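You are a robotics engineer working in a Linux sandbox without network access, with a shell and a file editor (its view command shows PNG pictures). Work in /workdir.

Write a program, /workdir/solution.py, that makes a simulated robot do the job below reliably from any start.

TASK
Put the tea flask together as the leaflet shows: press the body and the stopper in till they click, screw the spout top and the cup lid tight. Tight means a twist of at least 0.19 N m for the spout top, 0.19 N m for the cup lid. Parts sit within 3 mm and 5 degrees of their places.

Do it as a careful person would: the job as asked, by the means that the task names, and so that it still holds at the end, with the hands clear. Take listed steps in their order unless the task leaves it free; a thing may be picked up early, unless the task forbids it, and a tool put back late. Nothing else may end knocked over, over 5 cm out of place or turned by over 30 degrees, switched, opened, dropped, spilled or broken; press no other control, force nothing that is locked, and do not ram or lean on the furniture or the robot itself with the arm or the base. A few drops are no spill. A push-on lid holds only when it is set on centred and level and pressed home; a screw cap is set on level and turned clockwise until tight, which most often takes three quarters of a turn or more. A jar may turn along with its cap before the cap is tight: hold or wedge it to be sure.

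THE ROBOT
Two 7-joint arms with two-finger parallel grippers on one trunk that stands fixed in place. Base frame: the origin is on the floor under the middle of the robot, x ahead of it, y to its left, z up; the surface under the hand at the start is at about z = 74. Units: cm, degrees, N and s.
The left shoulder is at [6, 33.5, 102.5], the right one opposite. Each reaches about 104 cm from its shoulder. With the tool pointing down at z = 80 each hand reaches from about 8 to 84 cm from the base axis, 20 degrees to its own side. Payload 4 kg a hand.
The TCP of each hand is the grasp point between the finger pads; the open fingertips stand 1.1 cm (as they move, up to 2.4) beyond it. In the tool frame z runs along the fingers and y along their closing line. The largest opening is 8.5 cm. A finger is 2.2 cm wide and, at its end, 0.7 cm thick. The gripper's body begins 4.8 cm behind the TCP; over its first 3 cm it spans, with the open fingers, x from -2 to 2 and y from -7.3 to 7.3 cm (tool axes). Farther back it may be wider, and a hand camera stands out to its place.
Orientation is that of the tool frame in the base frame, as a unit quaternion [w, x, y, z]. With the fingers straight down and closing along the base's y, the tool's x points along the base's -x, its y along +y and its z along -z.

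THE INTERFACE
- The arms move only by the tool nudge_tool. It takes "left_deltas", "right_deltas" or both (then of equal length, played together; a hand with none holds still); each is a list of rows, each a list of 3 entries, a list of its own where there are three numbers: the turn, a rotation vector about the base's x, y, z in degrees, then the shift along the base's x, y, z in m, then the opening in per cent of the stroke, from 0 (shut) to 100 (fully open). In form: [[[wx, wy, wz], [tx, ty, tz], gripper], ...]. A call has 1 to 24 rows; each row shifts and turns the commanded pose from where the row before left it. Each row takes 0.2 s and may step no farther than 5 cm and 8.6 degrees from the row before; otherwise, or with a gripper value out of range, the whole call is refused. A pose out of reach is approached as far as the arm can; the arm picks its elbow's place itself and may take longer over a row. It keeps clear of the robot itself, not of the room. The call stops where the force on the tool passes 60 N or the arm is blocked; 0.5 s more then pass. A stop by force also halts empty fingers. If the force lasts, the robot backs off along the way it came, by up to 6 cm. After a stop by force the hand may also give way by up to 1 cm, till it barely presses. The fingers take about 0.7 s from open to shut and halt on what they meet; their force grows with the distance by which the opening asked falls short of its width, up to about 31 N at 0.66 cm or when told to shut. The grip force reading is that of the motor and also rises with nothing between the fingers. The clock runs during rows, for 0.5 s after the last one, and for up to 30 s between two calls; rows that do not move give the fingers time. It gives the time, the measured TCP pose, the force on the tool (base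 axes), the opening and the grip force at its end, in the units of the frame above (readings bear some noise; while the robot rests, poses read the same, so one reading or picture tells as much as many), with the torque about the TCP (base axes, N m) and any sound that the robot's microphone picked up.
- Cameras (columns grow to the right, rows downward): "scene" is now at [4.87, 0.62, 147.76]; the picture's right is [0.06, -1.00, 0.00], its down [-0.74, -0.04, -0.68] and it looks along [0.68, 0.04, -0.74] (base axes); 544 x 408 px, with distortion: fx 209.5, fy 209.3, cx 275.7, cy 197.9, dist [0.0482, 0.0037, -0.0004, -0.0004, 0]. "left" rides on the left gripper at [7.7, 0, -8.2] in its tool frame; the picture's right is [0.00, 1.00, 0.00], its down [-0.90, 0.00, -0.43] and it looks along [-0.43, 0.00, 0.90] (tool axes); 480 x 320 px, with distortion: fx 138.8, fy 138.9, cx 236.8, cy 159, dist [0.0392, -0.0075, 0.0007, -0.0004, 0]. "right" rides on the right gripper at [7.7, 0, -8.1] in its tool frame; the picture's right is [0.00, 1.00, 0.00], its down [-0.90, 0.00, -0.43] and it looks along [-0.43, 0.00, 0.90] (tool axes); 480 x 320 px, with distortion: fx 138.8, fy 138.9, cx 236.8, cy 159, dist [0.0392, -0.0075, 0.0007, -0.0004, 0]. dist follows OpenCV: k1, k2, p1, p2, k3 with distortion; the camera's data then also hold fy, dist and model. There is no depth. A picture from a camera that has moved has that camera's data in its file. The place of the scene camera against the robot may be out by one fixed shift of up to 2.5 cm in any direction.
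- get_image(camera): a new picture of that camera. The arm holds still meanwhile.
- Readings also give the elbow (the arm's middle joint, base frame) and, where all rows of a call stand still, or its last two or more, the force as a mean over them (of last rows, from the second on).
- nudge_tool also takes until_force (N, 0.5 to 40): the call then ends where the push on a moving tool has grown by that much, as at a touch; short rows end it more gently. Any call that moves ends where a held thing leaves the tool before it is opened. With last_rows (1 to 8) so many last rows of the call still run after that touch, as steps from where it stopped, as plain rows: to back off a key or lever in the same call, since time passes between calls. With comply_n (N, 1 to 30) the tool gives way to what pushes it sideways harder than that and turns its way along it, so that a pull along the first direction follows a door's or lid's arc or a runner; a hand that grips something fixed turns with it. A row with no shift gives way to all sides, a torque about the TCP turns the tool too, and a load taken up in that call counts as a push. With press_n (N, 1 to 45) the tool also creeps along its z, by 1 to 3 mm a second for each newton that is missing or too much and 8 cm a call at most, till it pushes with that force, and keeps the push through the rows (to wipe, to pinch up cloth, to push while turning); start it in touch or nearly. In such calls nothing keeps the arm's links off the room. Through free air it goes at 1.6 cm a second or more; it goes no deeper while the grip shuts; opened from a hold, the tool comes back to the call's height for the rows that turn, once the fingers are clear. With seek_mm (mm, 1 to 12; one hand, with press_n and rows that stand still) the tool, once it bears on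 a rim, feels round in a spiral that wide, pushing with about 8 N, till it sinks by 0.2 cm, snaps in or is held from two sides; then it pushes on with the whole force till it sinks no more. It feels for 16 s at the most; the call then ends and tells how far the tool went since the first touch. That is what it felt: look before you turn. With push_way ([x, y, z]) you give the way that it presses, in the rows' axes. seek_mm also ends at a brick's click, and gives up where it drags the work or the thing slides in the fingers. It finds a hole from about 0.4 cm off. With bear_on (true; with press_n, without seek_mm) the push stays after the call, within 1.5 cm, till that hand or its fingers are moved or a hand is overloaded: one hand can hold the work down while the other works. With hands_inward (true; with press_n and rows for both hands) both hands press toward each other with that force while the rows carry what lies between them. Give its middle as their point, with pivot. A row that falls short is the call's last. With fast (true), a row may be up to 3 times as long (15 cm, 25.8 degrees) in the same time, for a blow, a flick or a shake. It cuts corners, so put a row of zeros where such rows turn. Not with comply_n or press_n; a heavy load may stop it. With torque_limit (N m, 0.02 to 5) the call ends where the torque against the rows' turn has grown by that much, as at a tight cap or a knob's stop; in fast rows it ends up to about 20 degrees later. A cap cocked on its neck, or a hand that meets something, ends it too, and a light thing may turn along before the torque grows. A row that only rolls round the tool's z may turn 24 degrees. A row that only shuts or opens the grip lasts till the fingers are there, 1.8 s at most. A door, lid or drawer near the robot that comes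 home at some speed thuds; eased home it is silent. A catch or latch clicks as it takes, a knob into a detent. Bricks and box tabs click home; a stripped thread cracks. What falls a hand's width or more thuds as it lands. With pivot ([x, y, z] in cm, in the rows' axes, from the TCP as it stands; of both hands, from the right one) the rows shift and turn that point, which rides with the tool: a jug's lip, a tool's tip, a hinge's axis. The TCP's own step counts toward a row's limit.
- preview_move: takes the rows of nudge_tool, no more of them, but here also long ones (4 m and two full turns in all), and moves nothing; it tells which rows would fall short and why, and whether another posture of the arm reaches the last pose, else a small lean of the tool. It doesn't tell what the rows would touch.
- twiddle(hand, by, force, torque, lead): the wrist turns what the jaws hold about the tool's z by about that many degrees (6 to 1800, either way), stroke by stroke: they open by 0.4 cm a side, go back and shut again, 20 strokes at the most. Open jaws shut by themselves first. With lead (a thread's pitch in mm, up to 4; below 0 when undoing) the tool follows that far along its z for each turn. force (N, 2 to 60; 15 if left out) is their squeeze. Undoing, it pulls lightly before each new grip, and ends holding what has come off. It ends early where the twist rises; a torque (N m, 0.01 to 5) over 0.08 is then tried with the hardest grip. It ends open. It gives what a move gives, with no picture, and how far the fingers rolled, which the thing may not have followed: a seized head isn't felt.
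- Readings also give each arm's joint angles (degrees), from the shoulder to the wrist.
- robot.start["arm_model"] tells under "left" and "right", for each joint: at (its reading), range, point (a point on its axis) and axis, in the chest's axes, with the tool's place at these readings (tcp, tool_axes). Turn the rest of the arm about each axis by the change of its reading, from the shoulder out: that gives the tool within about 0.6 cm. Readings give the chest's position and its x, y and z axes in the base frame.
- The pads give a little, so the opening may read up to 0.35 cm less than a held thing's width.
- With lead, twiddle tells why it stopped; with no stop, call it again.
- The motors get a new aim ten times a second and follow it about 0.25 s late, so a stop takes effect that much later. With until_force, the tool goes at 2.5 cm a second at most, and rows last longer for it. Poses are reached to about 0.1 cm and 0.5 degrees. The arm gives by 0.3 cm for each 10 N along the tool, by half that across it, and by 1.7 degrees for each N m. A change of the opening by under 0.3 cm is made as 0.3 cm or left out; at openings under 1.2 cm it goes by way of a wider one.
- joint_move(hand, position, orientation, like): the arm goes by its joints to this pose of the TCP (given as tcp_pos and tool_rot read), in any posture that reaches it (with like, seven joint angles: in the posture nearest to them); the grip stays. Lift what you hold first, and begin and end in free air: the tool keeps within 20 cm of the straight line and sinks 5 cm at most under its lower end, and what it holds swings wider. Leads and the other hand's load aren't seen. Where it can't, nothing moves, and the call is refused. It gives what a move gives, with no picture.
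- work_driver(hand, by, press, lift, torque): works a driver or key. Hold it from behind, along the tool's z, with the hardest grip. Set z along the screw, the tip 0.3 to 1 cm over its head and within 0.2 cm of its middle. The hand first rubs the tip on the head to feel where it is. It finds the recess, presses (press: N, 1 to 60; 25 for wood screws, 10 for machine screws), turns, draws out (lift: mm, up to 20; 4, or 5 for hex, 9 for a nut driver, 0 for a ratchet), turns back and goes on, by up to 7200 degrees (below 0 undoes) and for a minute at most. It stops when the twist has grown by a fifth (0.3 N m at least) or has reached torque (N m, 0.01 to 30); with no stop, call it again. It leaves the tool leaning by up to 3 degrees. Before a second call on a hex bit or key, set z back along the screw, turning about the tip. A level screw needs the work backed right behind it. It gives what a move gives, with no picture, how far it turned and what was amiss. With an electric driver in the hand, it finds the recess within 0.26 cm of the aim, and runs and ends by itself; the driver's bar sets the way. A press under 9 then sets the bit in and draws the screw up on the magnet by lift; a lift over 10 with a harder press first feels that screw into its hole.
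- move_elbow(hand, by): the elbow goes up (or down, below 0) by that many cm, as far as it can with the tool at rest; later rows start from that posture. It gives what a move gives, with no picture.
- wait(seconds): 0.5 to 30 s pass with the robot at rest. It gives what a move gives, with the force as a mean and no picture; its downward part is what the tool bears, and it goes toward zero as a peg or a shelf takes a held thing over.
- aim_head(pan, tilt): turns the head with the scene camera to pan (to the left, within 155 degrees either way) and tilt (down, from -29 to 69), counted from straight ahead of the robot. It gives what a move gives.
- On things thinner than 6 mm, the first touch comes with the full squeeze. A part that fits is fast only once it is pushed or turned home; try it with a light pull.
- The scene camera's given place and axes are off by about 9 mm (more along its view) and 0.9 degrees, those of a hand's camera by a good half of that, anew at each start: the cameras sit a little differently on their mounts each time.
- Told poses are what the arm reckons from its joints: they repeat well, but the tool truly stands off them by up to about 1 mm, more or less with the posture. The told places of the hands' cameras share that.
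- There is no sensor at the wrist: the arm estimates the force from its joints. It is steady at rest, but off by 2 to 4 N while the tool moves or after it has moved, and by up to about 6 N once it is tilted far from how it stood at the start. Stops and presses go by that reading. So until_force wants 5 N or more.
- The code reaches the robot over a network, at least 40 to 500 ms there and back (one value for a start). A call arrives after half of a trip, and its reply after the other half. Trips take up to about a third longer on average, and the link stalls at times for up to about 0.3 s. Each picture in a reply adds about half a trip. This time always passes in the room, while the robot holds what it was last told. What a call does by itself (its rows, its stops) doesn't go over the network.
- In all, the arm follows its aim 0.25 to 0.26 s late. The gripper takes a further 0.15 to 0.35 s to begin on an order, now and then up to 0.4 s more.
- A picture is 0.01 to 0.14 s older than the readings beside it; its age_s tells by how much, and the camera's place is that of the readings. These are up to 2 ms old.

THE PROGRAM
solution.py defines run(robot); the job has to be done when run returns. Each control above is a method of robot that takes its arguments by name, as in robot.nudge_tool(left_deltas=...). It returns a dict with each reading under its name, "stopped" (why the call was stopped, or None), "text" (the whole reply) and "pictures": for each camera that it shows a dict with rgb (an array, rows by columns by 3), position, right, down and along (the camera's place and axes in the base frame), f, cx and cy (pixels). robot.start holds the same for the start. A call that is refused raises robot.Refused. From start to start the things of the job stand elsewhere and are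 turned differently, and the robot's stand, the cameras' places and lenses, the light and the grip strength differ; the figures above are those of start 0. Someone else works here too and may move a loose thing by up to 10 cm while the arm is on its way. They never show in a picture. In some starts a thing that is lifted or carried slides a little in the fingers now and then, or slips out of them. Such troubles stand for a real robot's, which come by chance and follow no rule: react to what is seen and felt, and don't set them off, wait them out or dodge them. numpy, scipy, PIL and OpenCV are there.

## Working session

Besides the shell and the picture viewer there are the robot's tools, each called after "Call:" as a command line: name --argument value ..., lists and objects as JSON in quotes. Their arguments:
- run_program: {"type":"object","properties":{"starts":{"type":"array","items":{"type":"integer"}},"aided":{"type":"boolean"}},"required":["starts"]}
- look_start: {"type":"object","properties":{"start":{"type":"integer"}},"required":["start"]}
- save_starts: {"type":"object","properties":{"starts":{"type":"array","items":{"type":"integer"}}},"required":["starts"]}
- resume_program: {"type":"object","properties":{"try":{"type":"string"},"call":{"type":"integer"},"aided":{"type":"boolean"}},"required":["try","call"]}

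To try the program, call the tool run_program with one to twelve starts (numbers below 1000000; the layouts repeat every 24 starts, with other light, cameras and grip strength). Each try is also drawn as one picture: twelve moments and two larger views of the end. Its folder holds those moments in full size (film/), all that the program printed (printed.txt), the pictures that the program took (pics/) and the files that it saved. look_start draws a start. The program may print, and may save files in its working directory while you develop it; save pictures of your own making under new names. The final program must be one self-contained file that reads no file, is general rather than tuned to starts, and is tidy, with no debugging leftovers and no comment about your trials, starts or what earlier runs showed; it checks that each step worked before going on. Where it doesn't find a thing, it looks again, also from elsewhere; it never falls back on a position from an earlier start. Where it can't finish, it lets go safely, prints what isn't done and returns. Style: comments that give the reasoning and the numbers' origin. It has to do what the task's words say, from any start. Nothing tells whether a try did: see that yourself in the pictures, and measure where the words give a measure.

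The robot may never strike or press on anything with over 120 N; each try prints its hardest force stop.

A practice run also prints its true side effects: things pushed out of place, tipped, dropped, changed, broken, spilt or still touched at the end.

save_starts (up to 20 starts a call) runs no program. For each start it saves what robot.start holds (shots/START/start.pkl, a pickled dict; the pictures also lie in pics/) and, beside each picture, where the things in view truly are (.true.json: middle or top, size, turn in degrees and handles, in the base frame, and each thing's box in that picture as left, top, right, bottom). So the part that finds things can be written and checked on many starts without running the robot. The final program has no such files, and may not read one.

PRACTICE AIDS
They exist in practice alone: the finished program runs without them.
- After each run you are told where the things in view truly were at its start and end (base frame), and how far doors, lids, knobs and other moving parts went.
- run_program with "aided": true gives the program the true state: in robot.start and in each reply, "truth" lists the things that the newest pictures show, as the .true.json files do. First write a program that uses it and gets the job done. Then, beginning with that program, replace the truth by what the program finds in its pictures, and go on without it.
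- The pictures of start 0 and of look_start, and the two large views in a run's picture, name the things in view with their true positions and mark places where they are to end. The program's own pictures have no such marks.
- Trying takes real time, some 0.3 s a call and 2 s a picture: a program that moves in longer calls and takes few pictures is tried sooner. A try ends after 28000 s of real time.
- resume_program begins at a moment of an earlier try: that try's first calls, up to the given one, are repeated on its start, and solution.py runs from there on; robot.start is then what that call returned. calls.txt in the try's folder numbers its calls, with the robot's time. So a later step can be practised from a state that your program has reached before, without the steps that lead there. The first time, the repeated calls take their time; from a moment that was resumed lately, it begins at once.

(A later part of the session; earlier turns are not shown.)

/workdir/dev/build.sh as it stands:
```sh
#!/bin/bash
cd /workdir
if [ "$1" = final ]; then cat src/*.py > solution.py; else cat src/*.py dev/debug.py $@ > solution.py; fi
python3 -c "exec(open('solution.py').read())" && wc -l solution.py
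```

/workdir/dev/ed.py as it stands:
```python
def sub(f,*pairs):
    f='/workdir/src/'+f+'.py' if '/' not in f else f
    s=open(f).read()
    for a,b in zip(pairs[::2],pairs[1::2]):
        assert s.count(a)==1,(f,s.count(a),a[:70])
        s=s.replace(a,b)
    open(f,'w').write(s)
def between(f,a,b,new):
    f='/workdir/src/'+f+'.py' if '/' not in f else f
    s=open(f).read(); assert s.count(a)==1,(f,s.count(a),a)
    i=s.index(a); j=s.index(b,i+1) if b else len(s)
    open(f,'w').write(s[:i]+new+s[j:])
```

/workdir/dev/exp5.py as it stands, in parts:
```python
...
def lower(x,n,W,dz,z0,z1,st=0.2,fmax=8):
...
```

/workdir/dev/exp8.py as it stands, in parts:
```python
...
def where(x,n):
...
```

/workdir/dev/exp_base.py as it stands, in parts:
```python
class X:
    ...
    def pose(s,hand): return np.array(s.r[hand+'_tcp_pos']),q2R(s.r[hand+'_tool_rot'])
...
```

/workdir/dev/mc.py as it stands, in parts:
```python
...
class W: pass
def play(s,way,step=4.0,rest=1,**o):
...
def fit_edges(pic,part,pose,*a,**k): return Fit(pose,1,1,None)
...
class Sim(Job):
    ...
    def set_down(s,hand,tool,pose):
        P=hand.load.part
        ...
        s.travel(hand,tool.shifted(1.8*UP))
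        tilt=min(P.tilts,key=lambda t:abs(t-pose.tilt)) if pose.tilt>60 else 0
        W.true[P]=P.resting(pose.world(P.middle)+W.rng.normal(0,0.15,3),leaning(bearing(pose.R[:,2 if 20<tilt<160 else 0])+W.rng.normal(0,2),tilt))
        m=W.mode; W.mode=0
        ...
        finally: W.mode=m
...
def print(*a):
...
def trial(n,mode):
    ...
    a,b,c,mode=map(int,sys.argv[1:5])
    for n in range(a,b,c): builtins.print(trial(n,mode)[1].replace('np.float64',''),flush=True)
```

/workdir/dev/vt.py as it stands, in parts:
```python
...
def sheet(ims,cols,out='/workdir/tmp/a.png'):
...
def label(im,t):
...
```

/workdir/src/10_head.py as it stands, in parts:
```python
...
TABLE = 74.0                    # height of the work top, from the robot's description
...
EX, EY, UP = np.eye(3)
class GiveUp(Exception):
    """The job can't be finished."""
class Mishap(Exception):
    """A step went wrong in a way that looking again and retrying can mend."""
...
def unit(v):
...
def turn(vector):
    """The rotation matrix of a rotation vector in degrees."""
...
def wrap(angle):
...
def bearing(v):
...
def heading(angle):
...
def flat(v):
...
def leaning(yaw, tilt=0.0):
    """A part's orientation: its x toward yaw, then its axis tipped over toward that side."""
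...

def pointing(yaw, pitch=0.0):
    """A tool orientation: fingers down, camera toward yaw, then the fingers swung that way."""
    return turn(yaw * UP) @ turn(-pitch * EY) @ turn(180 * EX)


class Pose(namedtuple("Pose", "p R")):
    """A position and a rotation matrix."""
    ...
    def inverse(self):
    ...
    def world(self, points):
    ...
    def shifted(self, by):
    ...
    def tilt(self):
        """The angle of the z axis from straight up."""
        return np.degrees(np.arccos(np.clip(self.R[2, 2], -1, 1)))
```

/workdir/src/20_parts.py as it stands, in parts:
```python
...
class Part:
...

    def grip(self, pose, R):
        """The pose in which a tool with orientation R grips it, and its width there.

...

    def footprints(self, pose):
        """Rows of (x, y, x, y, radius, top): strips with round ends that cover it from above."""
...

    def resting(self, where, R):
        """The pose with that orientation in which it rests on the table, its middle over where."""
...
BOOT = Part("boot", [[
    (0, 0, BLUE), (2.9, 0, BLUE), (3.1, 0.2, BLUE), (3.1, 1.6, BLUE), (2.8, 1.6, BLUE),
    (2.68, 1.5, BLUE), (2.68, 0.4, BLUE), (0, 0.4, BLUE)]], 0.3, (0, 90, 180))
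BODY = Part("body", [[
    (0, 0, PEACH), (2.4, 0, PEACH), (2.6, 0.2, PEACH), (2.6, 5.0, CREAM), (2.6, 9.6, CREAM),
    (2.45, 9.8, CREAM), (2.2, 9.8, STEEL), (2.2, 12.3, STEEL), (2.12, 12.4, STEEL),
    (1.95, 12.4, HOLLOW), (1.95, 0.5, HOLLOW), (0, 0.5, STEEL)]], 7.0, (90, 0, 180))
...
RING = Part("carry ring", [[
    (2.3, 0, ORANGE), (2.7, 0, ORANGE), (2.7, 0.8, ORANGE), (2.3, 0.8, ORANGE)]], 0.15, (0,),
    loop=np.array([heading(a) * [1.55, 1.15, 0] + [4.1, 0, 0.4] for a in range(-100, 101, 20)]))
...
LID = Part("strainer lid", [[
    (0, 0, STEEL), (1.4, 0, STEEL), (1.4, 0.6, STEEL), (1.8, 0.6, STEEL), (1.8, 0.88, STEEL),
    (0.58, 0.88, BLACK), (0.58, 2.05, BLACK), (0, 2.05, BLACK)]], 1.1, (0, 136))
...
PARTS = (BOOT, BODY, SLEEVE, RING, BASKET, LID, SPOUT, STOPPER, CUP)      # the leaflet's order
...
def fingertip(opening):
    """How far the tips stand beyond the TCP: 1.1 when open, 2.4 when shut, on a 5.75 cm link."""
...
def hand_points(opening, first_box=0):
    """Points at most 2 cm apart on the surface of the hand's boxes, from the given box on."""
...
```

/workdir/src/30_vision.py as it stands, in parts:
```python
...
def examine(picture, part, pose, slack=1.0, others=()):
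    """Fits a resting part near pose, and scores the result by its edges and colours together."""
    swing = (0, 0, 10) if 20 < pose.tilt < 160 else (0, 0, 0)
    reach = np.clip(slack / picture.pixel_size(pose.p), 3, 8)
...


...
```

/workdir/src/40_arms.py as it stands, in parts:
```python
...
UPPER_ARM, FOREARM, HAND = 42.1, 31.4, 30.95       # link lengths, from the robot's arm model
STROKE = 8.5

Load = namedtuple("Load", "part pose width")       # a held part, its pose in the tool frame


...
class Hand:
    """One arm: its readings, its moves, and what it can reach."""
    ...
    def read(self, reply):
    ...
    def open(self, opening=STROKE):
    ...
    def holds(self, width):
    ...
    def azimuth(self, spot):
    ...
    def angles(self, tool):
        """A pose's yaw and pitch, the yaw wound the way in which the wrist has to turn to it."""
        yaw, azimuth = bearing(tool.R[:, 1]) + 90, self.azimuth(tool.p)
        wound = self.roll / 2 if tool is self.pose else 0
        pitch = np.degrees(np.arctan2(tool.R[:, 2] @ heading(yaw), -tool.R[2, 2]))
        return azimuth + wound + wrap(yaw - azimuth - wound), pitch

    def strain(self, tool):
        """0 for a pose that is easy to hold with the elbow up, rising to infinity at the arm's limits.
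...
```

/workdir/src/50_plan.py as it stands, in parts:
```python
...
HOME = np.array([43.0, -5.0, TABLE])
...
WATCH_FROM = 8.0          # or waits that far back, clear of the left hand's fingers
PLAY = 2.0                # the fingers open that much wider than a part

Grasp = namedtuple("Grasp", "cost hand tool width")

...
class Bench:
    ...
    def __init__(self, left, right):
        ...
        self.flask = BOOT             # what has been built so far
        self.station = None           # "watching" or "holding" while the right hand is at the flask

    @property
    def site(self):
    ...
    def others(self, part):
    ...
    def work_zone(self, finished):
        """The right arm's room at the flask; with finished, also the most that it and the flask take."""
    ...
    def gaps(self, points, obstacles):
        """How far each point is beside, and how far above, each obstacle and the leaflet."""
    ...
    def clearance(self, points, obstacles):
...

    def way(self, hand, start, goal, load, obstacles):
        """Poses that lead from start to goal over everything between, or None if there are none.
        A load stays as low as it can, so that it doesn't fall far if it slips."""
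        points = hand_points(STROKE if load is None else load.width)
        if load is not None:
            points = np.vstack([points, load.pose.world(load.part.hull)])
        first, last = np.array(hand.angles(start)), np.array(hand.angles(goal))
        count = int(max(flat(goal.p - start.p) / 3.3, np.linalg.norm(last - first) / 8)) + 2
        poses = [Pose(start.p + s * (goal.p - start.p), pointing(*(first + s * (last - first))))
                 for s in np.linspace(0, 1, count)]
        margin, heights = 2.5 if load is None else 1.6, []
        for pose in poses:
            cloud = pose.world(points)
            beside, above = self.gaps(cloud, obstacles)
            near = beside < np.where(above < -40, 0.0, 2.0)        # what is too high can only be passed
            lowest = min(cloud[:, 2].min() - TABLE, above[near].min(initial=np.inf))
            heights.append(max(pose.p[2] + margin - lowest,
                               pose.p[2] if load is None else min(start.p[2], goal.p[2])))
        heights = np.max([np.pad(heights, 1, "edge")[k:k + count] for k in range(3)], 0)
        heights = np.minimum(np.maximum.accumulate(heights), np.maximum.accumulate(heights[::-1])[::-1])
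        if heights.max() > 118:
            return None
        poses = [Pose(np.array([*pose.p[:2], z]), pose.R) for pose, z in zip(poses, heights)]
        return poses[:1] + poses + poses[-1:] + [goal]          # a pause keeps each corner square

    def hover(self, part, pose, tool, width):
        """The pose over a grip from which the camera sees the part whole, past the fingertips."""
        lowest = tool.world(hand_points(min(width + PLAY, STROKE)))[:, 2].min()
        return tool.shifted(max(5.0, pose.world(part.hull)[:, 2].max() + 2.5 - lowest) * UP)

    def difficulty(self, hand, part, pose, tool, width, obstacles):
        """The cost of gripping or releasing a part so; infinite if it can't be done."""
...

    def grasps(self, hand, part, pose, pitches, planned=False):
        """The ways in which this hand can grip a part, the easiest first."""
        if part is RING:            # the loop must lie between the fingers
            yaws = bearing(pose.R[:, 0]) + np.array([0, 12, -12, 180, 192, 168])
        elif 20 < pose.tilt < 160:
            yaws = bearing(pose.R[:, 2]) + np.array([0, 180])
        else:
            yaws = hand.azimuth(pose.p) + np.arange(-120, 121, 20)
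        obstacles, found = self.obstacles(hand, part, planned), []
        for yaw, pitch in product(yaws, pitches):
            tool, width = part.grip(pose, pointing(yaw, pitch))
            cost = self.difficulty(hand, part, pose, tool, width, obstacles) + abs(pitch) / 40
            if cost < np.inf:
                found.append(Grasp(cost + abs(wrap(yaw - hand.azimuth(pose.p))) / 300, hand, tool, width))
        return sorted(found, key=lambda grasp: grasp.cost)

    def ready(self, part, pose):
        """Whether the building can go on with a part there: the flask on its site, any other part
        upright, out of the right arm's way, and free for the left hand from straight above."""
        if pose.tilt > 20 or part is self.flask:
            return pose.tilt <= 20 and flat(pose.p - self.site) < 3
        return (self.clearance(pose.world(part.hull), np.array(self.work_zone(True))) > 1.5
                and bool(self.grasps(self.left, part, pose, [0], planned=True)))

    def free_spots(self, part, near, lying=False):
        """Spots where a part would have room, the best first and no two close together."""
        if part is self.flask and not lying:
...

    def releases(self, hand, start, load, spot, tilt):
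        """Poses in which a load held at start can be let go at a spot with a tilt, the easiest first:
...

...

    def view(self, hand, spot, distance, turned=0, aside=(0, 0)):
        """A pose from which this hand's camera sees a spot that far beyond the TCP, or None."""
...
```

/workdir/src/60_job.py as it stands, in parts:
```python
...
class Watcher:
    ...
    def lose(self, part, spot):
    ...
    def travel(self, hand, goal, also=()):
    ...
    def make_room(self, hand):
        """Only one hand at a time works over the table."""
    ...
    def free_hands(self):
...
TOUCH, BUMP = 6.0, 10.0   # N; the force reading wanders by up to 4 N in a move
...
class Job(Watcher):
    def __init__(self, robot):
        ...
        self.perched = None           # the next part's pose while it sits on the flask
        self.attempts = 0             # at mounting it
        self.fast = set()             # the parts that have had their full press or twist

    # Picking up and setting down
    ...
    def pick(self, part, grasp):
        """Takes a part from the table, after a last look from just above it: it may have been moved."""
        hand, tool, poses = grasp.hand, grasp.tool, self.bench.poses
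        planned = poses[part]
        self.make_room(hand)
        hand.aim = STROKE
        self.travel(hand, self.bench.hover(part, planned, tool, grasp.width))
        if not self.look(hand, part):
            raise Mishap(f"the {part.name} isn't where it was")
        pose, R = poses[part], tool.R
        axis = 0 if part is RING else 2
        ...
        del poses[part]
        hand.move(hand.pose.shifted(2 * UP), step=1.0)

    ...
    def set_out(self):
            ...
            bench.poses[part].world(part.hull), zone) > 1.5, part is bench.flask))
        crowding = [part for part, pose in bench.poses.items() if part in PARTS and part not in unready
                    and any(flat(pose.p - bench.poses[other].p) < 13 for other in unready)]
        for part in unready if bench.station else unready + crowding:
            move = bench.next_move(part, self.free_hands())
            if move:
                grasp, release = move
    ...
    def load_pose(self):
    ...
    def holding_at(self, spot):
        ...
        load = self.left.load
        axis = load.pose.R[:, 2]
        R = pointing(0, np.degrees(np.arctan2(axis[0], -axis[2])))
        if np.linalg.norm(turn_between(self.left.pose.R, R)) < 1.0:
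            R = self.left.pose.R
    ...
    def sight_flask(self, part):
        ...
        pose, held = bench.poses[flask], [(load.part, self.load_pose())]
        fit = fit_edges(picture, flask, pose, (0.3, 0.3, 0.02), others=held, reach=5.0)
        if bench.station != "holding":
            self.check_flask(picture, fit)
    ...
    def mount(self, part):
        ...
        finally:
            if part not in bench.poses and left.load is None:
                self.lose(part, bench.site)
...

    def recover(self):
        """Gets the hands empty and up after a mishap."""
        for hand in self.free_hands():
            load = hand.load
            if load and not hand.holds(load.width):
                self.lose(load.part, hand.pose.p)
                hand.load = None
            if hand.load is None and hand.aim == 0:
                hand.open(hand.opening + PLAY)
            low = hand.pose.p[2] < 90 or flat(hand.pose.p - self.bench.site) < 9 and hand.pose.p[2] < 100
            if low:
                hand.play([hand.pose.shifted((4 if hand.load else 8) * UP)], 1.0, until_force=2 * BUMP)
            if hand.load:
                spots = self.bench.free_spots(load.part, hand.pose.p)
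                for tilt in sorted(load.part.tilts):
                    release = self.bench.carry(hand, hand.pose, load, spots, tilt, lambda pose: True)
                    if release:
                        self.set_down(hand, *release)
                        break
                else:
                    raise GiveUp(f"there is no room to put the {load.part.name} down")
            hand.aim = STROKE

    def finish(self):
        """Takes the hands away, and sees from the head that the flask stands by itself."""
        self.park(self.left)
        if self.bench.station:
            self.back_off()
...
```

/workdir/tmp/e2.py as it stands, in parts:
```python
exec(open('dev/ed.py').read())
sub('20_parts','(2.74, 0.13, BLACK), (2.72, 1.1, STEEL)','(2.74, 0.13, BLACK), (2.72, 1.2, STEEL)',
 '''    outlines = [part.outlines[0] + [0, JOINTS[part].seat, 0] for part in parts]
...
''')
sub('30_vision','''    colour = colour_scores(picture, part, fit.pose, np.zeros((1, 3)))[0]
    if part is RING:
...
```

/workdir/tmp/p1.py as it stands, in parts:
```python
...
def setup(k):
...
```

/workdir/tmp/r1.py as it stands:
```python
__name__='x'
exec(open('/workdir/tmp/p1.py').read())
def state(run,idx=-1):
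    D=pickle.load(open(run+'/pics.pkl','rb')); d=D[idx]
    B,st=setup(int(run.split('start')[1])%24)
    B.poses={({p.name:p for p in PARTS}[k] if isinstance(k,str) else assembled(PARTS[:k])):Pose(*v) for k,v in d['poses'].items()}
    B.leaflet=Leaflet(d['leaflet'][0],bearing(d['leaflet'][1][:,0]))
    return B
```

```bash
cd /workdir; cat > dev/mc.sh <<'E'
#!/bin/bash
# mc.sh first last mode
cd /workdir; export OMP_NUM_THREADS=1 OPENBLAS_NUM_THREADS=1
python3 dev/mc.py $1 $2 2 $3 > tmp/mc0.txt 2>&1 &
python3 dev/mc.py $(($1+1)) $2 2 $3 > tmp/mc1.txt 2>&1
wait; cat tmp/mc0.txt tmp/mc1.txt | sort -n > tmp/mc_$3.txt
echo "mode $3: $(grep -c ' ok ' tmp/mc_$3.txt) ok, $(grep -c FAIL tmp/mc_$3.txt) failed, $(grep -c '!' tmp/mc_$3.txt) with mishaps"
E
chmod +x dev/mc.sh; dev/mc.sh 100 292 1; grep 'FAIL\|!' tmp/mc_1.txt | cut -c1-420
```

```text
mode 1: 187 ok, 5 failed, 1 with mishaps
123 (3) FAIL no hand can get at the body cpu4 picks6 max1.0 bad0 | MOVE ring [70.  7.] ringR25 sketR25>51,19  topR0>42,7 pperR15>60,4  lidL0>58,-6 bootR15>43,-5
131 (11) FAIL too much has gone wrong cpu12 picks26 max3.7 bad0 | ringR25>45,8  lidR0>57,13 pperR0>57,-11  lidR15>69,13 bootL0>43,-5 bodyL0>71,25t90 MOVE body [59. 35.] bodyL-30$3.7 !the left hand has no way to its goal
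139 (19) FAIL no hand can get at the body cpu3 picks7 max0.6 bad0 |  lidL0>42,7  topL25>66,31 pperR-0>42,16  lidR0>45,25 bootL0>43,-5 MOVE body [76. 16.] bodyL0 eeveL-0>63,16
188 (20) FAIL no hand can get at the body cpu3 picks6 max2.2 bad4[('l', (71.0), (30.0), (92.0), (-70.0), (-23.0))] | sketR-0>50,8  lidR-0>40,6 pperR-0>60,10  lidR15>68,2 bootR0>43,-5 MOVE body [78. 36.] bodyL-30$2.2
288 (0) FAIL no hand can get at the body cpu3 picks6 max3.7 bad0 | sketL15>60,7  lidR15>51,4 MOVE body [92. 26.] bodyL52$3.7 pperR15>52,13  lidR0>42,8 bootL-0>43,-5
```

```bash
cd /workdir; cat > dev/mcv.py <<'E'
import sys
args=sys.argv[1:]; sys.argv=sys.argv[:1]
exec(open('/workdir/dev/mc.py').read())
def plot(txt):
    B=W.job.bench; S=5; im=np.full((S*80,S*105,3),255,np.uint8)
    f=lambda p:(int(S*(52-p[1])),int(S*(105-p[0])))
    cv2.line(im,f((0,50)),f((200,50)),(0,0,0),2)
    a,b=B.leaflet.pose.world(np.array([[0,-21,0],[0,21,0.]])); c,d=B.leaflet.pose.world(np.array([[18,-21,0],[18,21,0.]]))
    cv2.polylines(im,[np.array([f(a),f(b),f(d),f(c)])],True,(0,0,0),2)
    for r in B.work_zone(True): cv2.line(im,f(r[:2]),f(r[2:4]),(225,225,225),int(2*S*r[4]))
    for P,q in B.poses.items():
        cv2.fillConvexPoly(im,cv2.convexHull(np.array([f(p) for p in q.world(P.hull)])),(120,200,120) if B.ready(P,q) else (250,120,120))
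        cv2.circle(im,f(q.world(P.height*UP)),3,(0,0,255),-1); cv2.putText(im,P.name[-4:]+(f' t{q.tilt:.0f}' if q.tilt>5 else ''),f(q.p),0,0.4,(0,0,0),1)
    return label(im,txt)
if args:
    ims=[]
    for n in args[1:]:
        res,line=trial(int(n),int(args[0])); ims.append(plot(n+' '+res[:45]))
    sheet(ims,3)
E
python3 dev/mcv.py 1 123 131 139 188 288
```

```text
(no output)
```

View /workdir/tmp/a.png

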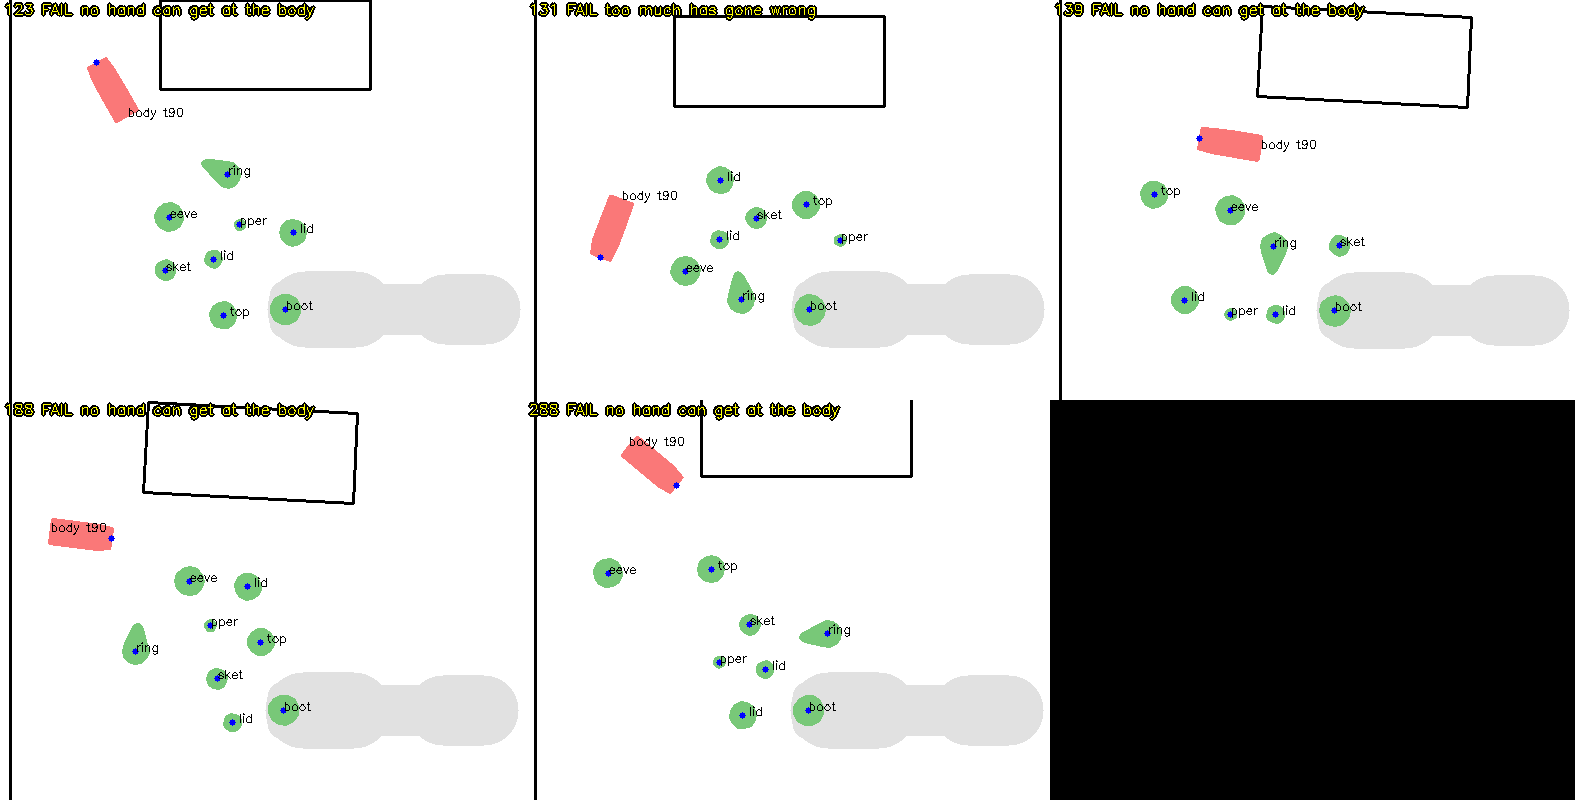

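```bash
cd /workdir; cp -r src tmp/src_023; cat > tmp/e1.py <<'E'
exec(open('/workdir/dev/ed.py').read())
sub('10_head','''def pointing(yaw, pitch=0.0):
    """A tool orientation: fingers down, camera toward yaw, then the fingers swung that way."""
    return turn(yaw * UP) @ turn(-pitch * EY) @ turn(180 * EX)
''','''def pointing(yaw, pitch=0.0, lean=0.0):
    """A tool orientation: fingers down, camera toward yaw, then the fingers swung that way by
    pitch, and to the left of it by lean."""
    return turn(yaw * UP) @ turn(lean * EX) @ turn(-pitch * EY) @ turn(180 * EX)
''','''        return np.degrees(np.arccos(np.clip(self.R[2, 2], -1, 1)))
''','''        return np.degrees(np.arccos(np.clip(self.R[2, 2], -1, 1)))

    @property
    def lying(self):
        return 20 < self.tilt < 160
''')
between('20_parts','    def grip(self, pose, R):','    def footprints','''    def grip(self, pose, R, along=None):
        """The pose in which a tool with orientation R grips it, and its width there.

        Its axis passes through the pads 1 cm from their tips. Unless told where along it, they go
        as far as they may: from above to its reach, from below to just past its middle."""
        axis = pose.R[:, 2]
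        tips = np.array([[-1.1, 0, 1.0], [1.1, 0, 1.0]]) @ R.T
        if axis @ R[:, 2] < 0.1:
            width, deepest = self.width(self.reach, np.inf), self.reach - (tips @ axis).min()
        else:
            end = min(self.height - 0.15, max(2.5, 0.55 * self.height))
            width, deepest = self.width(0, end), end - (tips @ axis).max()
        centre = pose.p + (along or deepest) * axis
        centre[2] = max(centre[2], TABLE + 0.15 - tips[:, 2].min())
        return Pose(centre - (fingertip(width) - 1.0) * R[:, 2], R), width

''')
sub('30_vision','if 20 < pose.tilt < 160 else','if pose.lying else')
sub('40_arms','''Load = namedtuple("Load", "part pose width")       # a held part, its pose in the tool frame
''','''
class Load(namedtuple("Load", "part pose width")):
    """A held part, its pose in the tool frame, and its width between the pads."""

    @property
    def upright(self):
        """The tool's pitch at which it stands upright."""
        x, _, z = self.pose.R[:, 2]
        return np.degrees(np.arctan2(x, -z))
''','''        """A pose's yaw and pitch, the yaw wound the way in which the wrist has to turn to it."""''',
'''        """A pose's yaw, pitch and lean, the yaw wound the way in which the wrist has to turn to it."""''',
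'''        pitch = np.degrees(np.arctan2(tool.R[:, 2] @ heading(yaw), -tool.R[2, 2]))
        return azimuth + wound + wrap(yaw - azimuth - wound), pitch
''','''        pitch = bearing(heading(yaw) @ tool.R[:, ::2])
        lean = -np.degrees(np.arcsin(np.clip(tool.R[2, 1], -1, 1)))
        return np.array([azimuth + wound + wrap(yaw - azimuth - wound), pitch, lean])
''')
sub('50_plan','''        self.station = None           # "watching" or "holding" while the right hand is at the flask
''','''        self.station = None           # "watching" or "holding" while the right hand is at the flask
        self.failed = []              # the tool's poses in grasps that came to nothing
''')
between('50_plan','    def way(self','    def hover','''    def way(self, hand, start, goal, load, obstacles):
        """Poses that lead from start to goal over everything between, or None if there are none.
        Where the hand has no room to turn on the straight way, that bows toward the table's middle."""
        first, last = hand.angles(start), hand.angles(goal)
        for bow in (0, 7, 14):
            count = int(max((flat(goal.p - start.p) + 3 * bow) / 3.3, np.linalg.norm(last - first) / 8)) + 2
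            poses = [Pose(start.p + s * (goal.p - start.p) - hand.sign * bow * np.sin(np.pi * s) * EY,
                          pointing(*(first + s * (last - first)))) for s in np.linspace(0, 1, count)]
            heights = self.heights(poses, load, obstacles)
            if heights.max() < 118:
                poses = [Pose(np.array([*pose.p[:2], z]), pose.R) for pose, z in zip(poses, heights)]
                return poses[:1] + poses + poses[-1:] + [goal]      # a pause keeps each corner square
        return None

    def heights(self, poses, load, obstacles):
        """The height at which to pass each of these poses: one rise and one descent in all. A load
        stays as low as it can, so that it doesn't fall far if it slips."""
        points, heights = hand_points(STROKE if load is None else load.width), []
        if load is not None:
            points = np.vstack([points, load.pose.world(load.part.hull)])
        for pose in poses:
            cloud = pose.world(points)
            beside, above = self.gaps(cloud, obstacles)
            near = beside < np.where(above < -40, 0.0, 2.0)        # what is too high can only be passed
            clear = pose.p[2] - min(cloud[:, 2].min() - TABLE, above[near].min(initial=np.inf))
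            heights.append(max(clear + 2.5, pose.p[2]) if load is None
                           else max(clear + 1.6, min(poses[0].p[2], poses[-1].p[2])))
        heights = np.max([np.pad(heights, 1, "edge")[k:k + len(poses)] for k in range(3)], 0)
        return np.minimum(np.maximum.accumulate(heights), np.maximum.accumulate(heights[::-1])[::-1])

''')
between('50_plan','    def grasps(self','    def ready','''    def grasps(self, hand, part, pose, pitches, planned=False):
        """The ways in which this hand can grip a part, the easiest first."""
        variants = [(0, None)]      # of the hand's lean, and of the grip's place along the part
        if part is RING:            # the loop must lie between the fingers
            yaws = bearing(pose.R[:, 0]) + np.array([0, 12, -12, 180, 192, 168])
        elif pose.lying:            # the yaw is given, so only leaning round it adds to the reach
            yaws = bearing(pose.R[:, 2]) + np.array([0, 180])
            variants = list(product((0, 12, -12, 22, -22), (None, 5.5, 3.0, 8.0) if part is BODY else [None]))
        else:
            yaws = hand.azimuth(pose.p) + np.arange(-120, 121, 20)
        obstacles, found = self.obstacles(hand, part, planned), []
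        for yaw, pitch in product(yaws, pitches):
            best = Grasp(np.inf, hand, None, None)
            for lean, along in variants:
                cost = (abs(pitch) / 40 + abs(lean) / 20 + 0.6 * bool(along)
                        + abs(wrap(yaw - hand.azimuth(pose.p))) / 300)
                tool, width = part.grip(pose, pointing(yaw, pitch, lean), along)
                if cost < best.cost and (not lean or tool.world(hand_points(width))[:, 2].min() > TABLE + 0.2):
                    cost += self.difficulty(hand, part, pose, tool, width, obstacles) + 1.5 * sum(
                        flat(tool.p - old.p) < 1 and np.allclose(tool.R, old.R, atol=0.1) for old in self.failed)
                    if cost < best.cost:
                        best = Grasp(cost, hand, tool, width)
            found += [best] if best.tool else []
        return sorted(found, key=lambda grasp: grasp.cost)

''')
between('50_plan','    def releases(self','    def view','''    def releases(self, hand, load, spot, tilt):
        """Poses in which a load can be let go at a spot with a tilt, the easiest first: each as
        (cost, the tool's pose, the part's pose)."""
        part, obstacles, found = load.part, self.obstacles(hand, load.part), []
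        pitches = [pitch for pitch in {wrap(load.upright - tilt), wrap(load.upright + tilt)} if -50 < pitch < 75]
        for pitch, offset in product(pitches, range(-140, 141, 20)):
            R = pointing(hand.azimuth(spot) + offset, pitch)
            pose = part.resting(spot, R @ load.pose.R)
            tool = pose @ load.pose.inverse()
            drop = max(0, TABLE + 0.1 - tool.world(hand_points(load.width)[:36])[:, 2].min())
            tool = tool.shifted(drop * UP)
            cost = self.difficulty(hand, part, pose, tool, load.width, obstacles)
            if drop < 1.5 and cost < np.inf and self.clearance(pose.world(part.hull), obstacles) > 1.0:
                found.append((cost + drop + abs(offset) / 300, tool, pose))
        return sorted(found, key=lambda release: release[0])

    def carry(self, hand, start, load, spots, tilt, good, limit=np.inf):
        """The first release at one of the spots that the arm can get to and that is good."""
        for spot in spots:
            for cost, tool, pose in self.releases(hand, load, spot, tilt)[:4]:
                if cost < limit and good(pose):
                    way = self.way(hand, start, tool, load, self.obstacles(hand, load.part))
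                    if way and all(hand.strain(step) < np.inf for step in way[::2]):
                        return tool, pose
        return None

    def transfer(self, part, pose, hands, tilt, spots, good, limit):
        """A grasp and a release, neither of which costs over a limit, that bring a part to one of
        the spots with a tilt; or None."""
        turning = abs(pose.tilt - tilt) > 20
        pitches = (-45, -38, -30, 45, 52, 60, 68) if turning else (0, 15, 25, 35, 45, -15, -30)
        grasps = [grasp for hand in hands for grasp in self.grasps(hand, part, pose, pitches) if grasp.cost < limit]
        for grasp in sorted(grasps, key=lambda grasp: grasp.cost)[:16]:
            _, hand, tool, width = grasp
            release = self.carry(hand, tool, Load(part, tool.inverse() @ pose, width), spots, tilt, good, limit)
            if release and self.way(hand, hand.pose, self.hover(part, pose, tool, width), None, self.obstacles(hand)):
                return grasp, release
        return None

    def next_move(self, part, hands, away=()):
        """A transfer that makes a part ready, 15 cm or more from some points; failing that, one after
        which another can; failing that, one that brings it out into the open. Or None."""
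        def direct(pose, hands, limit):
            # A flat part that is let go at a slant of less than its tipping angle falls upright.
            for slant in (0, 30, 50) if part in (BOOT, LID) and pose.tilt > 20 else (0,):
                move = self.transfer(part, pose, hands, slant, final,
                                     lambda end: part is not RING or self.ready(part, end), limit)
                if move:
                    return move
            return None

        pose = self.poses[part]
        middle = pose.world(part.middle)
        final = [spot for spot in self.free_spots(part, middle) if all(flat(spot - point) > 15 for point in away)
                 and (part is RING or self.ready(part, Pose(spot, np.eye(3))))]
        if away:
            return direct(pose, hands, np.inf)
        both = (self.left,) if self.station else (self.left, self.right)
        spots = self.free_spots(part, (HOME + middle) / 2, lying=True)[:6]
        tilts = [tilt for tilt in sorted(part.tilts) if pose.tilt - 115 < tilt < pose.tilt + 20]
        for limit in (EASY, np.inf):
            move = direct(pose, hands, limit)
            for tilt in tilts:
                move = move or self.transfer(part, pose, hands, tilt, spots,
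                                             lambda end: direct(end, both, limit), limit)
            if move:
                return move
        spots = [spot for spot in spots if flat(spot - HOME) < flat(middle - HOME) - 5]
        return self.transfer(part, pose, hands, tilts[-1], spots, lambda end: True, np.inf)

''')
sub('50_plan','''PLAY = 2.0                # the fingers open that much wider than a part
''','''PLAY = 2.0                # the fingers open that much wider than a part
EASY = 2.6                # a grip that costs less is well within the arm's limits and has room
''')
between('60_job','        pose, R = poses[part], tool.R','        hand.move(hand.pose.shifted(2 * UP)','''        pose, axis = poses[part], 0 if part is RING else 2
        swing = wrap(bearing(pose.R[:, axis]) - bearing(planned.R[:, axis])) * (part is RING or pose.lying)
        R = leaning(swing)
        tool = Pose(pose.world(part.middle) + R @ (tool.p - planned.world(part.middle)), R @ tool.R)
        if (flat(tool.p - grasp.tool.p) > 1.5 or abs(swing) > 12 or abs(pose.tilt - planned.tilt) > 5
                or bench.difficulty(hand, part, pose, tool, width, bench.obstacles(hand, part)) == np.inf):
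            raise Mishap(f"the {part.name} lies otherwise than planned")
        self.doubt[part] = 2.0
        self.grasp(hand, part, pose, tool, width)
        del poses[part], bench.failed[-1]
''')
sub('60_job','''        hand, tool, poses = grasp.hand, grasp.tool, self.bench.poses
        planned = poses[part]
        self.make_room(hand)
        hand.aim = STROKE
        self.travel(hand, self.bench.hover(part, planned, tool, grasp.width))
''','''        _, hand, tool, width = grasp
        bench, poses = self.bench, self.bench.poses
        planned = poses[part]
        bench.failed.append(tool)             # till it has worked
        self.make_room(hand)
        hand.aim = STROKE
        self.travel(hand, bench.hover(part, planned, tool, width))
''','''        crowding = [part for part, pose in bench.poses.items() if part in PARTS and part not in unready
                    and any(flat(pose.p - bench.poses[other].p) < 13 for other in unready)]
        for part in unready if bench.station else unready + crowding:
            move = bench.next_move(part, self.free_hands())
''','''        stuck = [bench.poses[part].world(part.middle) for part in unready]
        crowding = [part for part, pose in bench.poses.items() if part is not bench.flask and part not in unready
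                    and any(flat(pose.p - point) < 14 for point in stuck)]
        self.moves += 1
        if self.moves > 60:                   # several times what setting out takes
            raise GiveUp("the parts can't be set out")
        for part in unready if bench.station else unready + crowding:
            move = bench.next_move(part, self.free_hands(), stuck if part in crowding else ())
''','''        self.attempts = 0             # at mounting it
''','''        self.attempts = 0             # at mounting it
        self.moves = 0                # made in setting the parts out
''','''        axis = load.pose.R[:, 2]
        R = pointing(0, np.degrees(np.arctan2(axis[0], -axis[2])))
''','''        R = pointing(0, load.upright)
''','''            if part not in bench.poses and left.load is None:''','''            if part not in bench.poses and part not in self.lost and left.load is None:''',
'''        fit = fit_edges(picture, flask, pose, (0.3, 0.3, 0.02), others=held, reach=5.0)
''','''        # A part that sits as it was gripped matches by 0.4 or more. One that has swung would hang lower.
        if max(fit_edges(picture, part, self.load_pose().shifted(-slid * UP), (0.3, 0.1, 0.3), (0, 4, 0),
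                         reach=5.0).match for slid in (0, 0.5)) < 0.28:
            raise Mishap(f"the {part.name} has turned in the fingers")
        fit = fit_edges(picture, flask, pose, (0.3, 0.3, 0.02), others=held, reach=5.0)
''')
E
python3 tmp/e1.py; sed -i "s/W.true\[P\]=P.resting(pose.world(P.middle)/W.true[P]=P.resting(pose.world(P.middle)/" dev/mc.py; (dev/mc.sh 100 292 1; grep 'FAIL\|!' tmp/mc_1.txt | cut -c1-420) > tmp/o.txt 2>&1; cat tmp/o.txt
```

```text
mode 1: 192 ok, 0 failed, 0 with mishaps
```

```bash
cd /workdir; awk '{for(i=1;i<=NF;i++) if($i~/^(cpu|picks|max)/) {k=$i; gsub(/[0-9.]/,"",k); v=$i; gsub(/[a-z]/,"",v); print k,v}}' tmp/mc_1.txt | sort -k1,1 -k2,2n | awk '{a[$1]=a[$1]" "$2} END{for(k in a){n=split(a[k],x," "); print k,x[1],x[int(n/2)],x[int(n*.9)],x[n]}}'; (dev/mc.sh 300 420 2; grep 'FAIL\|!' tmp/mc_2.txt | cut -c1-520) > tmp/o.txt 2>&1; cat tmp/o.txt
```

```text
max 0.8 1.7 2.5 3.4
cpu 2 5 7 12
picks 12 16 17 19
Still running in the background as job /tmp/bash_jobs.1000/0f5b2de70904 (pid 5381).
```

```bash
cd /workdir; cat tmp/o.txt | cut -c1-480
```

```text
mode 2: 117 ok, 3 failed, 1 with mishaps
304 (16) ok cpu5 picks19 max2.5 bad26[('r', (80.0), (-12.0), (86.0), (-16.0), (10.0), (3.0))] | eeveL15>64,22 ringR-0>51,7  lidR0>56,-2  topR-0>52,19 pperR25>44,13  lidR15>50,30 DROP  lid [ 86. -10.] t90 y-107  lidR-45$2.5>44,26 DROP  lid [ 74. -11.] t90 y163  lidR-38$2.1>46,34 bootR0>43,-5 MOVE body [77.  7.] bodyR35 !the body lies otherwise than planned bodyL-30$2.0>66,34 bodyL0 eeveL0 ringL0 sketL0  lidL0  topL0 pperL-0  lidL-0
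325 (13) FAIL no hand can get at the spout top cpu83 picks15 max1.9 bad0 | MOVE sket [37. -1.] sketL0  lidL15>64,8 pperR0>46,6  lidR0>44,26 sketL0>54,25 bootR0>43,-5 bodyL0>60,39t90 bodyL-30>60,-8 bodyL0 eeveL-0 ringL0 sketL-0  lidL0  topL0 DROP  top [34.  2.] t147 y133 pperR0>51,8
367 (7) FAIL no hand can get at the body cpu175 picks5 max1.1 bad0 | pperR0>48,7  lidR-0>45,16 bootR0>43,-5 bodyL-30>60,34 DROP body [61. 24.] t180 y29 bodyR35>44,-22t180
390 (6) FAIL no hand can get at the body cpu180 picks11 max2.5 bad31[('l', (80.0), (1.0), (92.0), (104.0), (-32.0), (-0.0))] | ringR35$2.5>64,20  lidR0>50,6  topR-0>51,16 pperR-0>40,6 DROP pper [45. -9.] t180 y-89  lidR15>39,7 pperL-38>43,-7t90 pperR-30>63,31 bootR0>43,-5 MOVE body [80.  4.] bodyL-38$2.5 bodyL-38$2.2>54,27 DROP body [53. 24.] t180 y-85 bodyL-30>44,-22t180
```

```bash
cd /workdir; cat > tmp/e2.py <<'E'
exec(open('/workdir/dev/ed.py').read())
between('50_plan','    def grasps(self','    def ready','''    def grasp_at(self, hand, part, pose, yaw, pitch, obstacles):
        """The easiest grip with that yaw and pitch. A lying part leaves no choice of yaw, so there
        the hand may lean round it to reach farther; the long body may be taken anywhere along it."""
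        best = Grasp(np.inf, hand, None, None)
        for lean, along in product((0, 12, -12, 22, -22) if pose.lying else (0,),
                                   (None, 5.5, 3.0, 8.0) if part is BODY and pose.tilt > 20 else (None,)):
            tool, width = part.grip(pose, pointing(yaw, pitch, lean), along)
            cost = (abs(wrap(yaw - hand.azimuth(pose.p))) / 300 + abs(pitch) / 40 + abs(lean) / 20
                    + 0.6 * bool(along) + 1.5 * sum(tool.resembles(old) for old in self.failed))
            if cost < best.cost and (not lean or tool.world(hand_points(width))[:, 2].min() > TABLE + 0.2):
                cost += self.difficulty(hand, part, pose, tool, width, obstacles)
                if cost < best.cost:
                    best = Grasp(cost, hand, tool, width)
        return best

    def grasps(self, hand, part, pose, pitches, planned=False):
        """The ways in which this hand can grip a part, the easiest first."""
        if part is RING:            # the loop must lie between the fingers
            yaws = bearing(pose.R[:, 0]) + np.array([0, 12, -12, 180, 192, 168])
        elif pose.lying:
            yaws = bearing(pose.R[:, 2]) + np.array([0, 180])
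        else:
            yaws = hand.azimuth(pose.p) + np.arange(-120, 121, 20)
        obstacles = self.obstacles(hand, part, planned)
        found = [self.grasp_at(hand, part, pose, *angles, obstacles) for angles in product(yaws, pitches)]
        return sorted((grasp for grasp in found if grasp.tool), key=lambda grasp: grasp.cost)

''')
sub('10_head','''    @property
    def tilt(self):''','''    def resembles(self, other):
        return np.allclose(self.p, other.p, atol=1.0) and np.allclose(self.R, other.R, atol=0.1)

    @property
    def tilt(self):''')
between('60_job','    def recover(self):','    def finish','''    def recover(self):
        """Gets the hands empty and up after a mishap."""
        for hand in self.free_hands():
            if hand.load and not hand.holds(hand.load.width):
                self.lose(hand.load.part, hand.pose.p)
                hand.load = None
            if hand.load is None and hand.aim == 0:
                hand.open(hand.opening + PLAY)
            over_flask = flat(hand.pose.p - self.bench.site) < 9
            if hand.pose.p[2] < (100 if over_flask else 90):      # it may be around something
                hand.play([hand.pose.shifted((4 if hand.load else 8) * UP)], 1.0, until_force=2 * BUMP)
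            if hand.load:
                self.put_aside(hand)
            hand.aim = STROKE

    def put_aside(self, hand):
        """Sets down what a hand holds, upright if it can, wherever there is room."""
        part = hand.load.part
        spots = self.bench.free_spots(part, hand.pose.p) + self.bench.free_spots(part, hand.pose.p, True)
        for tilt in sorted(part.tilts):
            release = self.bench.carry(hand, hand.pose, hand.load, spots, tilt, lambda pose: True)
            if release:
                self.set_down(hand, *release)
                return
        raise GiveUp(f"there is no room to put the {part.name} down")

''')
E
python3 tmp/e2.py; export OMP_NUM_THREADS=1; for n in 367 390; do timeout 250 python3 dev/mc.py $n $((n+1)) 1 2 | cut -c1-420 & done; wait; timeout 200 python3 dev/mc.py 0 12 1 1 | cut -d'|' -f1 | cut -c1-70;  dev/build.sh; awk 'length>112' src/*.py
```

```text
0 (0) ok cpu7 picks17 max1.8 bad0 
1 (1) ok cpu7 picks18 max2.1 bad0 
2 (2) ok cpu4 picks15 max1.6 bad0 
3 (3) ok cpu6 picks17 max1.2 bad0 
4 (4) ok cpu4 picks15 max1.5 bad0 
5 (5) ok cpu4 picks15 max1.5 bad2[('l', (55.0), (-15.0), (96.0), (-25.
6 (6) ok cpu4 picks16 max2.6 bad1[('l', (74.0), (15.0), (85.0), (100.0
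7 (7) ok cpu3 picks12 max1.1 bad0 
8 (8) ok cpu6 picks17 max2.5 bad0 
9 (9) ok cpu7 picks16 max2.1 bad3[('l', (58.0), (16.0), (92.0), (-3.0)
10 (10) ok cpu5 picks17 max1.4 bad0 
11 (11) ok cpu11 picks19 max2.6 bad0 
1923 solution.py
        pitches = [pitch for pitch in {wrap(load.upright - tilt), wrap(load.upright + tilt)} if -50 < pitch < 75]
        grasps = [grasp for hand in hands for grasp in self.grasps(hand, part, pose, pitches) if grasp.cost < limit]
            if release and self.way(hand, hand.pose, self.hover(part, pose, tool, width), None, self.obstacles(hand)):
        final = [spot for spot in self.free_spots(part, middle) if all(flat(spot - point) > 15 for point in away)
        crowding = [part for part, pose in bench.poses.items() if part is not bench.flask and part not in unready
```

```bash
cd /workdir; cat > tmp/r3.py <<'E'
exec(open('/workdir/tmp/r1.py').read())
B,st=setup(7)
for h in (B.left,B.right): h.pose=h.home; h.roll=0
B.poses[BODY]=pose=BODY.resting([61,24],leaning(29,180))
t=time.time()
g=B.grasps(B.left,BODY,pose,(-45,-38,-30,45,52,60,68)); print(len(g),time.time()-t)
for x in g[:5]:
    load=Load(BODY,x.tool.inverse()@pose,x.width)
    print(round(x.cost,1),B.left.angles(x.tool).round(),x.tool.p.round(1),round(load.upright),[len(B.releases(B.left,load,s,90)) for s in B.free_spots(BODY,pose.p,True)[:6]])
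E
python3 tmp/r3.py
```

```text
31 0.1918036937713623
1.0 [-70. -30.  -0.] [61.2 23.5 81.9] 150 [0, 0, 0, 0, 0, 0]
1.0 [ 50. -30.  -0.] [61.3 24.4 81.9] 150 [0, 0, 0, 0, 0, 0]
1.0 [-90. -30.  -0.] [61.  23.5 81.9] 150 [0, 0, 0, 0, 0, 0]
1.0 [ 70. -30.  -0.] [61.2 24.5 81.9] 150 [0, 0, 0, 0, 0, 0]
1.2 [ 90. -30.  -0.] [61.  24.5 81.9] 150 [0, 0, 0, 0, 0, 0]
```

```bash
cd /workdir; cat > tmp/e3.py <<'E'
exec(open('/workdir/dev/ed.py').read())
between('50_plan','        grasps = [grasp for hand in hands','    def next_move','''        grasps = [grasp for hand, pitch in product(hands, pitches)
                  for grasp in self.grasps(hand, part, pose, [pitch])[:2] if grasp.cost < limit]
        for grasp in sorted(grasps, key=lambda grasp: grasp.cost):
            _, hand, tool, width = grasp
            load, hover = Load(part, tool.inverse() @ pose, width), self.hover(part, pose, tool, width)
            release = self.carry(hand, tool, load, spots, tilt, good, limit)
            if release and self.way(hand, hand.pose, hover, None, self.obstacles(hand)):
                return grasp, release
        return None

''')
sub('50_plan','''        pitches = [pitch for pitch in {wrap(load.upright - tilt), wrap(load.upright + tilt)} if -50 < pitch < 75]
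        for pitch, offset in product(pitches, range(-140, 141, 20)):
''','''        pitches = {wrap(load.upright - tilt), wrap(load.upright + tilt)}
        for pitch, offset in product([p for p in pitches if -50 < p < 75], range(-140, 141, 20)):
''','''        final = [spot for spot in self.free_spots(part, middle) if all(flat(spot - point) > 15 for point in away)
                 and (part is RING or self.ready(part, Pose(spot, np.eye(3))))]
''','''        final = [spot for spot in self.free_spots(part, middle)
                 if all(flat(spot - point) > 15 for point in away)
                 and (part is RING or self.ready(part, Pose(spot, np.eye(3))))]
''')
sub('60_job','''        crowding = [part for part, pose in bench.poses.items() if part is not bench.flask and part not in unready
                    and any(flat(pose.p - point) < 14 for point in stuck)]
''','''        crowding = [part for part, pose in bench.others(bench.flask)
                    if part not in unready and any(flat(pose.p - point) < 14 for point in stuck)]
''')
E
python3 tmp/e3.py; export OMP_NUM_THREADS=1; for n in 367 390; do timeout 250 python3 dev/mc.py $n $((n+1)) 1 2 | cut -c1-420 & done; wait; dev/mc.sh 500 548 1; dev/build.sh
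```

```text
367 (7) ok cpu5 picks15 max2.2 bad0 | pperR0>48,7  lidR-0>45,16 bootR0>43,-5 bodyL-30>60,34 DROP body [61. 24.] t180 y29 bodyL-45>54,29t90 bodyL-30$2.2>57,34 bodyL-0 eeveL0 ringL0 MOVE sket [65. 17.] sketL0 sketL-0  lidL0  topL0 pperL-0  lidL0
390 (6) ok cpu10 picks21 max2.5 bad31[('l', (80.0), (1.0), (92.0), (104.0), (-32.0), (-0.0))] | ringR35$2.5>64,20  lidR0>50,6  topR-0>51,16 pperR-0>40,6 DROP pper [45. -9.] t180 y-89  lidR15>39,7 pperL-38>43,-7t90 pperR-30>63,31 bootR0>43,-5 MOVE body [80.  4.] bodyL-38$2.5 bodyL-38$2.2>54,27 DROP body [53. 24.] t180 y-85 bodyL-45>38,-20t90 bodyR-30>54,26 bodyL0 eeveL0 ringL0 DROP ring [65. 12.] t0 y-158 ringL-0 sket
mode 1: 48 ok, 0 failed, 0 with mishaps
1926 solution.py
```

```bash
cd /workdir; cat > tmp/r4.py <<'E'
import sys
args=sys.argv[1:]; sys.argv=sys.argv[:1]
exec(open('/workdir/dev/mc.py').read())
def why(self,tool):
    z = tool.R[:, 2]; reach = tool.p - HAND * z - self.shoulder; span = np.linalg.norm(reach)
    if not 27 < span < UPPER_ARM + FOREARM - 1.2: return 'span',span
    way, along = reach / span, (FOREARM ** 2 - UPPER_ARM ** 2 + span ** 2) / (2 * span)
    upward = unit(UP - way[2] * way); forearm = along * way - np.sqrt(FOREARM ** 2 - along ** 2) * upward
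    upper, forearm = reach - forearm, unit(forearm); hinge = unit(np.cross(forearm, z))
    bend, twist = np.degrees(np.arccos(np.clip([forearm @ z, hinge @ np.cross(upward, way)], -1, 1)))
    roll = np.degrees(np.arctan2(np.cross(tool.R[:, 1], hinge) @ z, -hinge @ tool.R[:, 1]))
    if bend<=10: return 'straight',-bend
    if bend>=110: return 'bend',bend
    if abs(roll)>152: return 'roll',abs(roll)
    if twist>125: return 'twist',twist
    if upper[:2] @ unit(way[:2]) < 4: return 'upright',-upper[:2] @ unit(way[:2])
    if upper[1]>6: return 'elbow',upper[1]
    return 'cw',roll
p0=Hand.play
def play2(s,way,*a,**k):
    if len(way)>3:
        b=[why(s,p) for p in way if s.strain(p)==np.inf and np.linalg.norm(p.p-s.home.p)>14]
        if b:
            import traceback
            who=[f.name for f in traceback.extract_stack()[-7:-1] if f.name not in('move','travel','work','step','trial')]
            builtins.print(N,s.side[0],'load' if s.load else '',len(b),{k:round(max(v for kk,v in b if kk==k),1) for k in {k for k,v in b}},way[0].p.round(),s.angles(way[0]).round(),'->',way[-1].p.round(),s.angles(way[-1]).round(),who[-2:])
    return p0(s,way,*a,**k)
Hand.play=play2
for N in range(*map(int,args[:3])): trial(N,int(args[3]))
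E
export OMP_NUM_THREADS=1; (python3 tmp/r4.py 600 720 2 1 > tmp/o0.txt & python3 tmp/r4.py 601 720 2 1 > tmp/o1.txt; wait); cat tmp/o0.txt tmp/o1.txt | sed 's/np.float64//g' | sort -k2,2 -k4 | cut -c1-190 | head -70; cat tmp/o0.txt tmp/o1.txt | wc -l
```

```text
678 l load 1 {'span': (72.3)} [80.  0. 80.] [123. -38.  -0.] -> [66. 32. 85.] [79. 52. -0.] ['set_out', 'set_down']
606 l load 1 {'span': (72.3)} [80. -0. 80.] [123. -38.  -0.] -> [66. 32. 85.] [79. 52. -0.] ['set_out', 'set_down']
702 l load 1 {'span': (72.5)} [80. -0. 80.] [121. -38.  -0.] -> [66. 30. 85.] [78. 52.  0.] ['set_out', 'set_down']
600 l load 1 {'straight': (-9.6)} [48. 27. 80.] [-125.  -30.   -0.] -> [51. 29. 85.] [95. 60.  0.] ['set_out', 'set_down']
672 l load 1 {'straight': (-9.6)} [54. 34. 80.] [-139.  -30.   -0.] -> [59. 30. 85.] [97. 60.  0.] ['set_out', 'set_down']
605 l  2 {'span': (72.4)} [43. -5. 98.] [ 0.  0. -0.] -> [ 54. -15.  83.] [-25.   0.  -0.] ['pick', 'pick']
677 l  2 {'span': (72.6)} [43. -5. 98.] [-0.  0. -0.] -> [ 55. -15.  83.] [-25.   0.  -0.] ['pick', 'pick']
653 l  2 {'span': (72.7)} [43. -5. 98.] [-0.  0. -0.] -> [ 55. -15.  83.] [-25.   0.  -0.] ['pick', 'pick']
701 l  2 {'span': (72.9)} [43. -5. 98.] [ 0.  0. -0.] -> [ 55. -15.  83.] [-25.  -0.  -0.] ['pick', 'pick']
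629 l  2 {'span': (72.9)} [43. -5. 98.] [ 0.  0. -0.] -> [ 55. -15.  83.] [-45.   0.  -0.] ['pick', 'pick']
696 l  6 {'span': (74.1)} [60. -5. 81.] [-35.  -0.  -0.] -> [83. 18. 84.] [-135.  -38.   12.] ['pick', 'pick']
11
```

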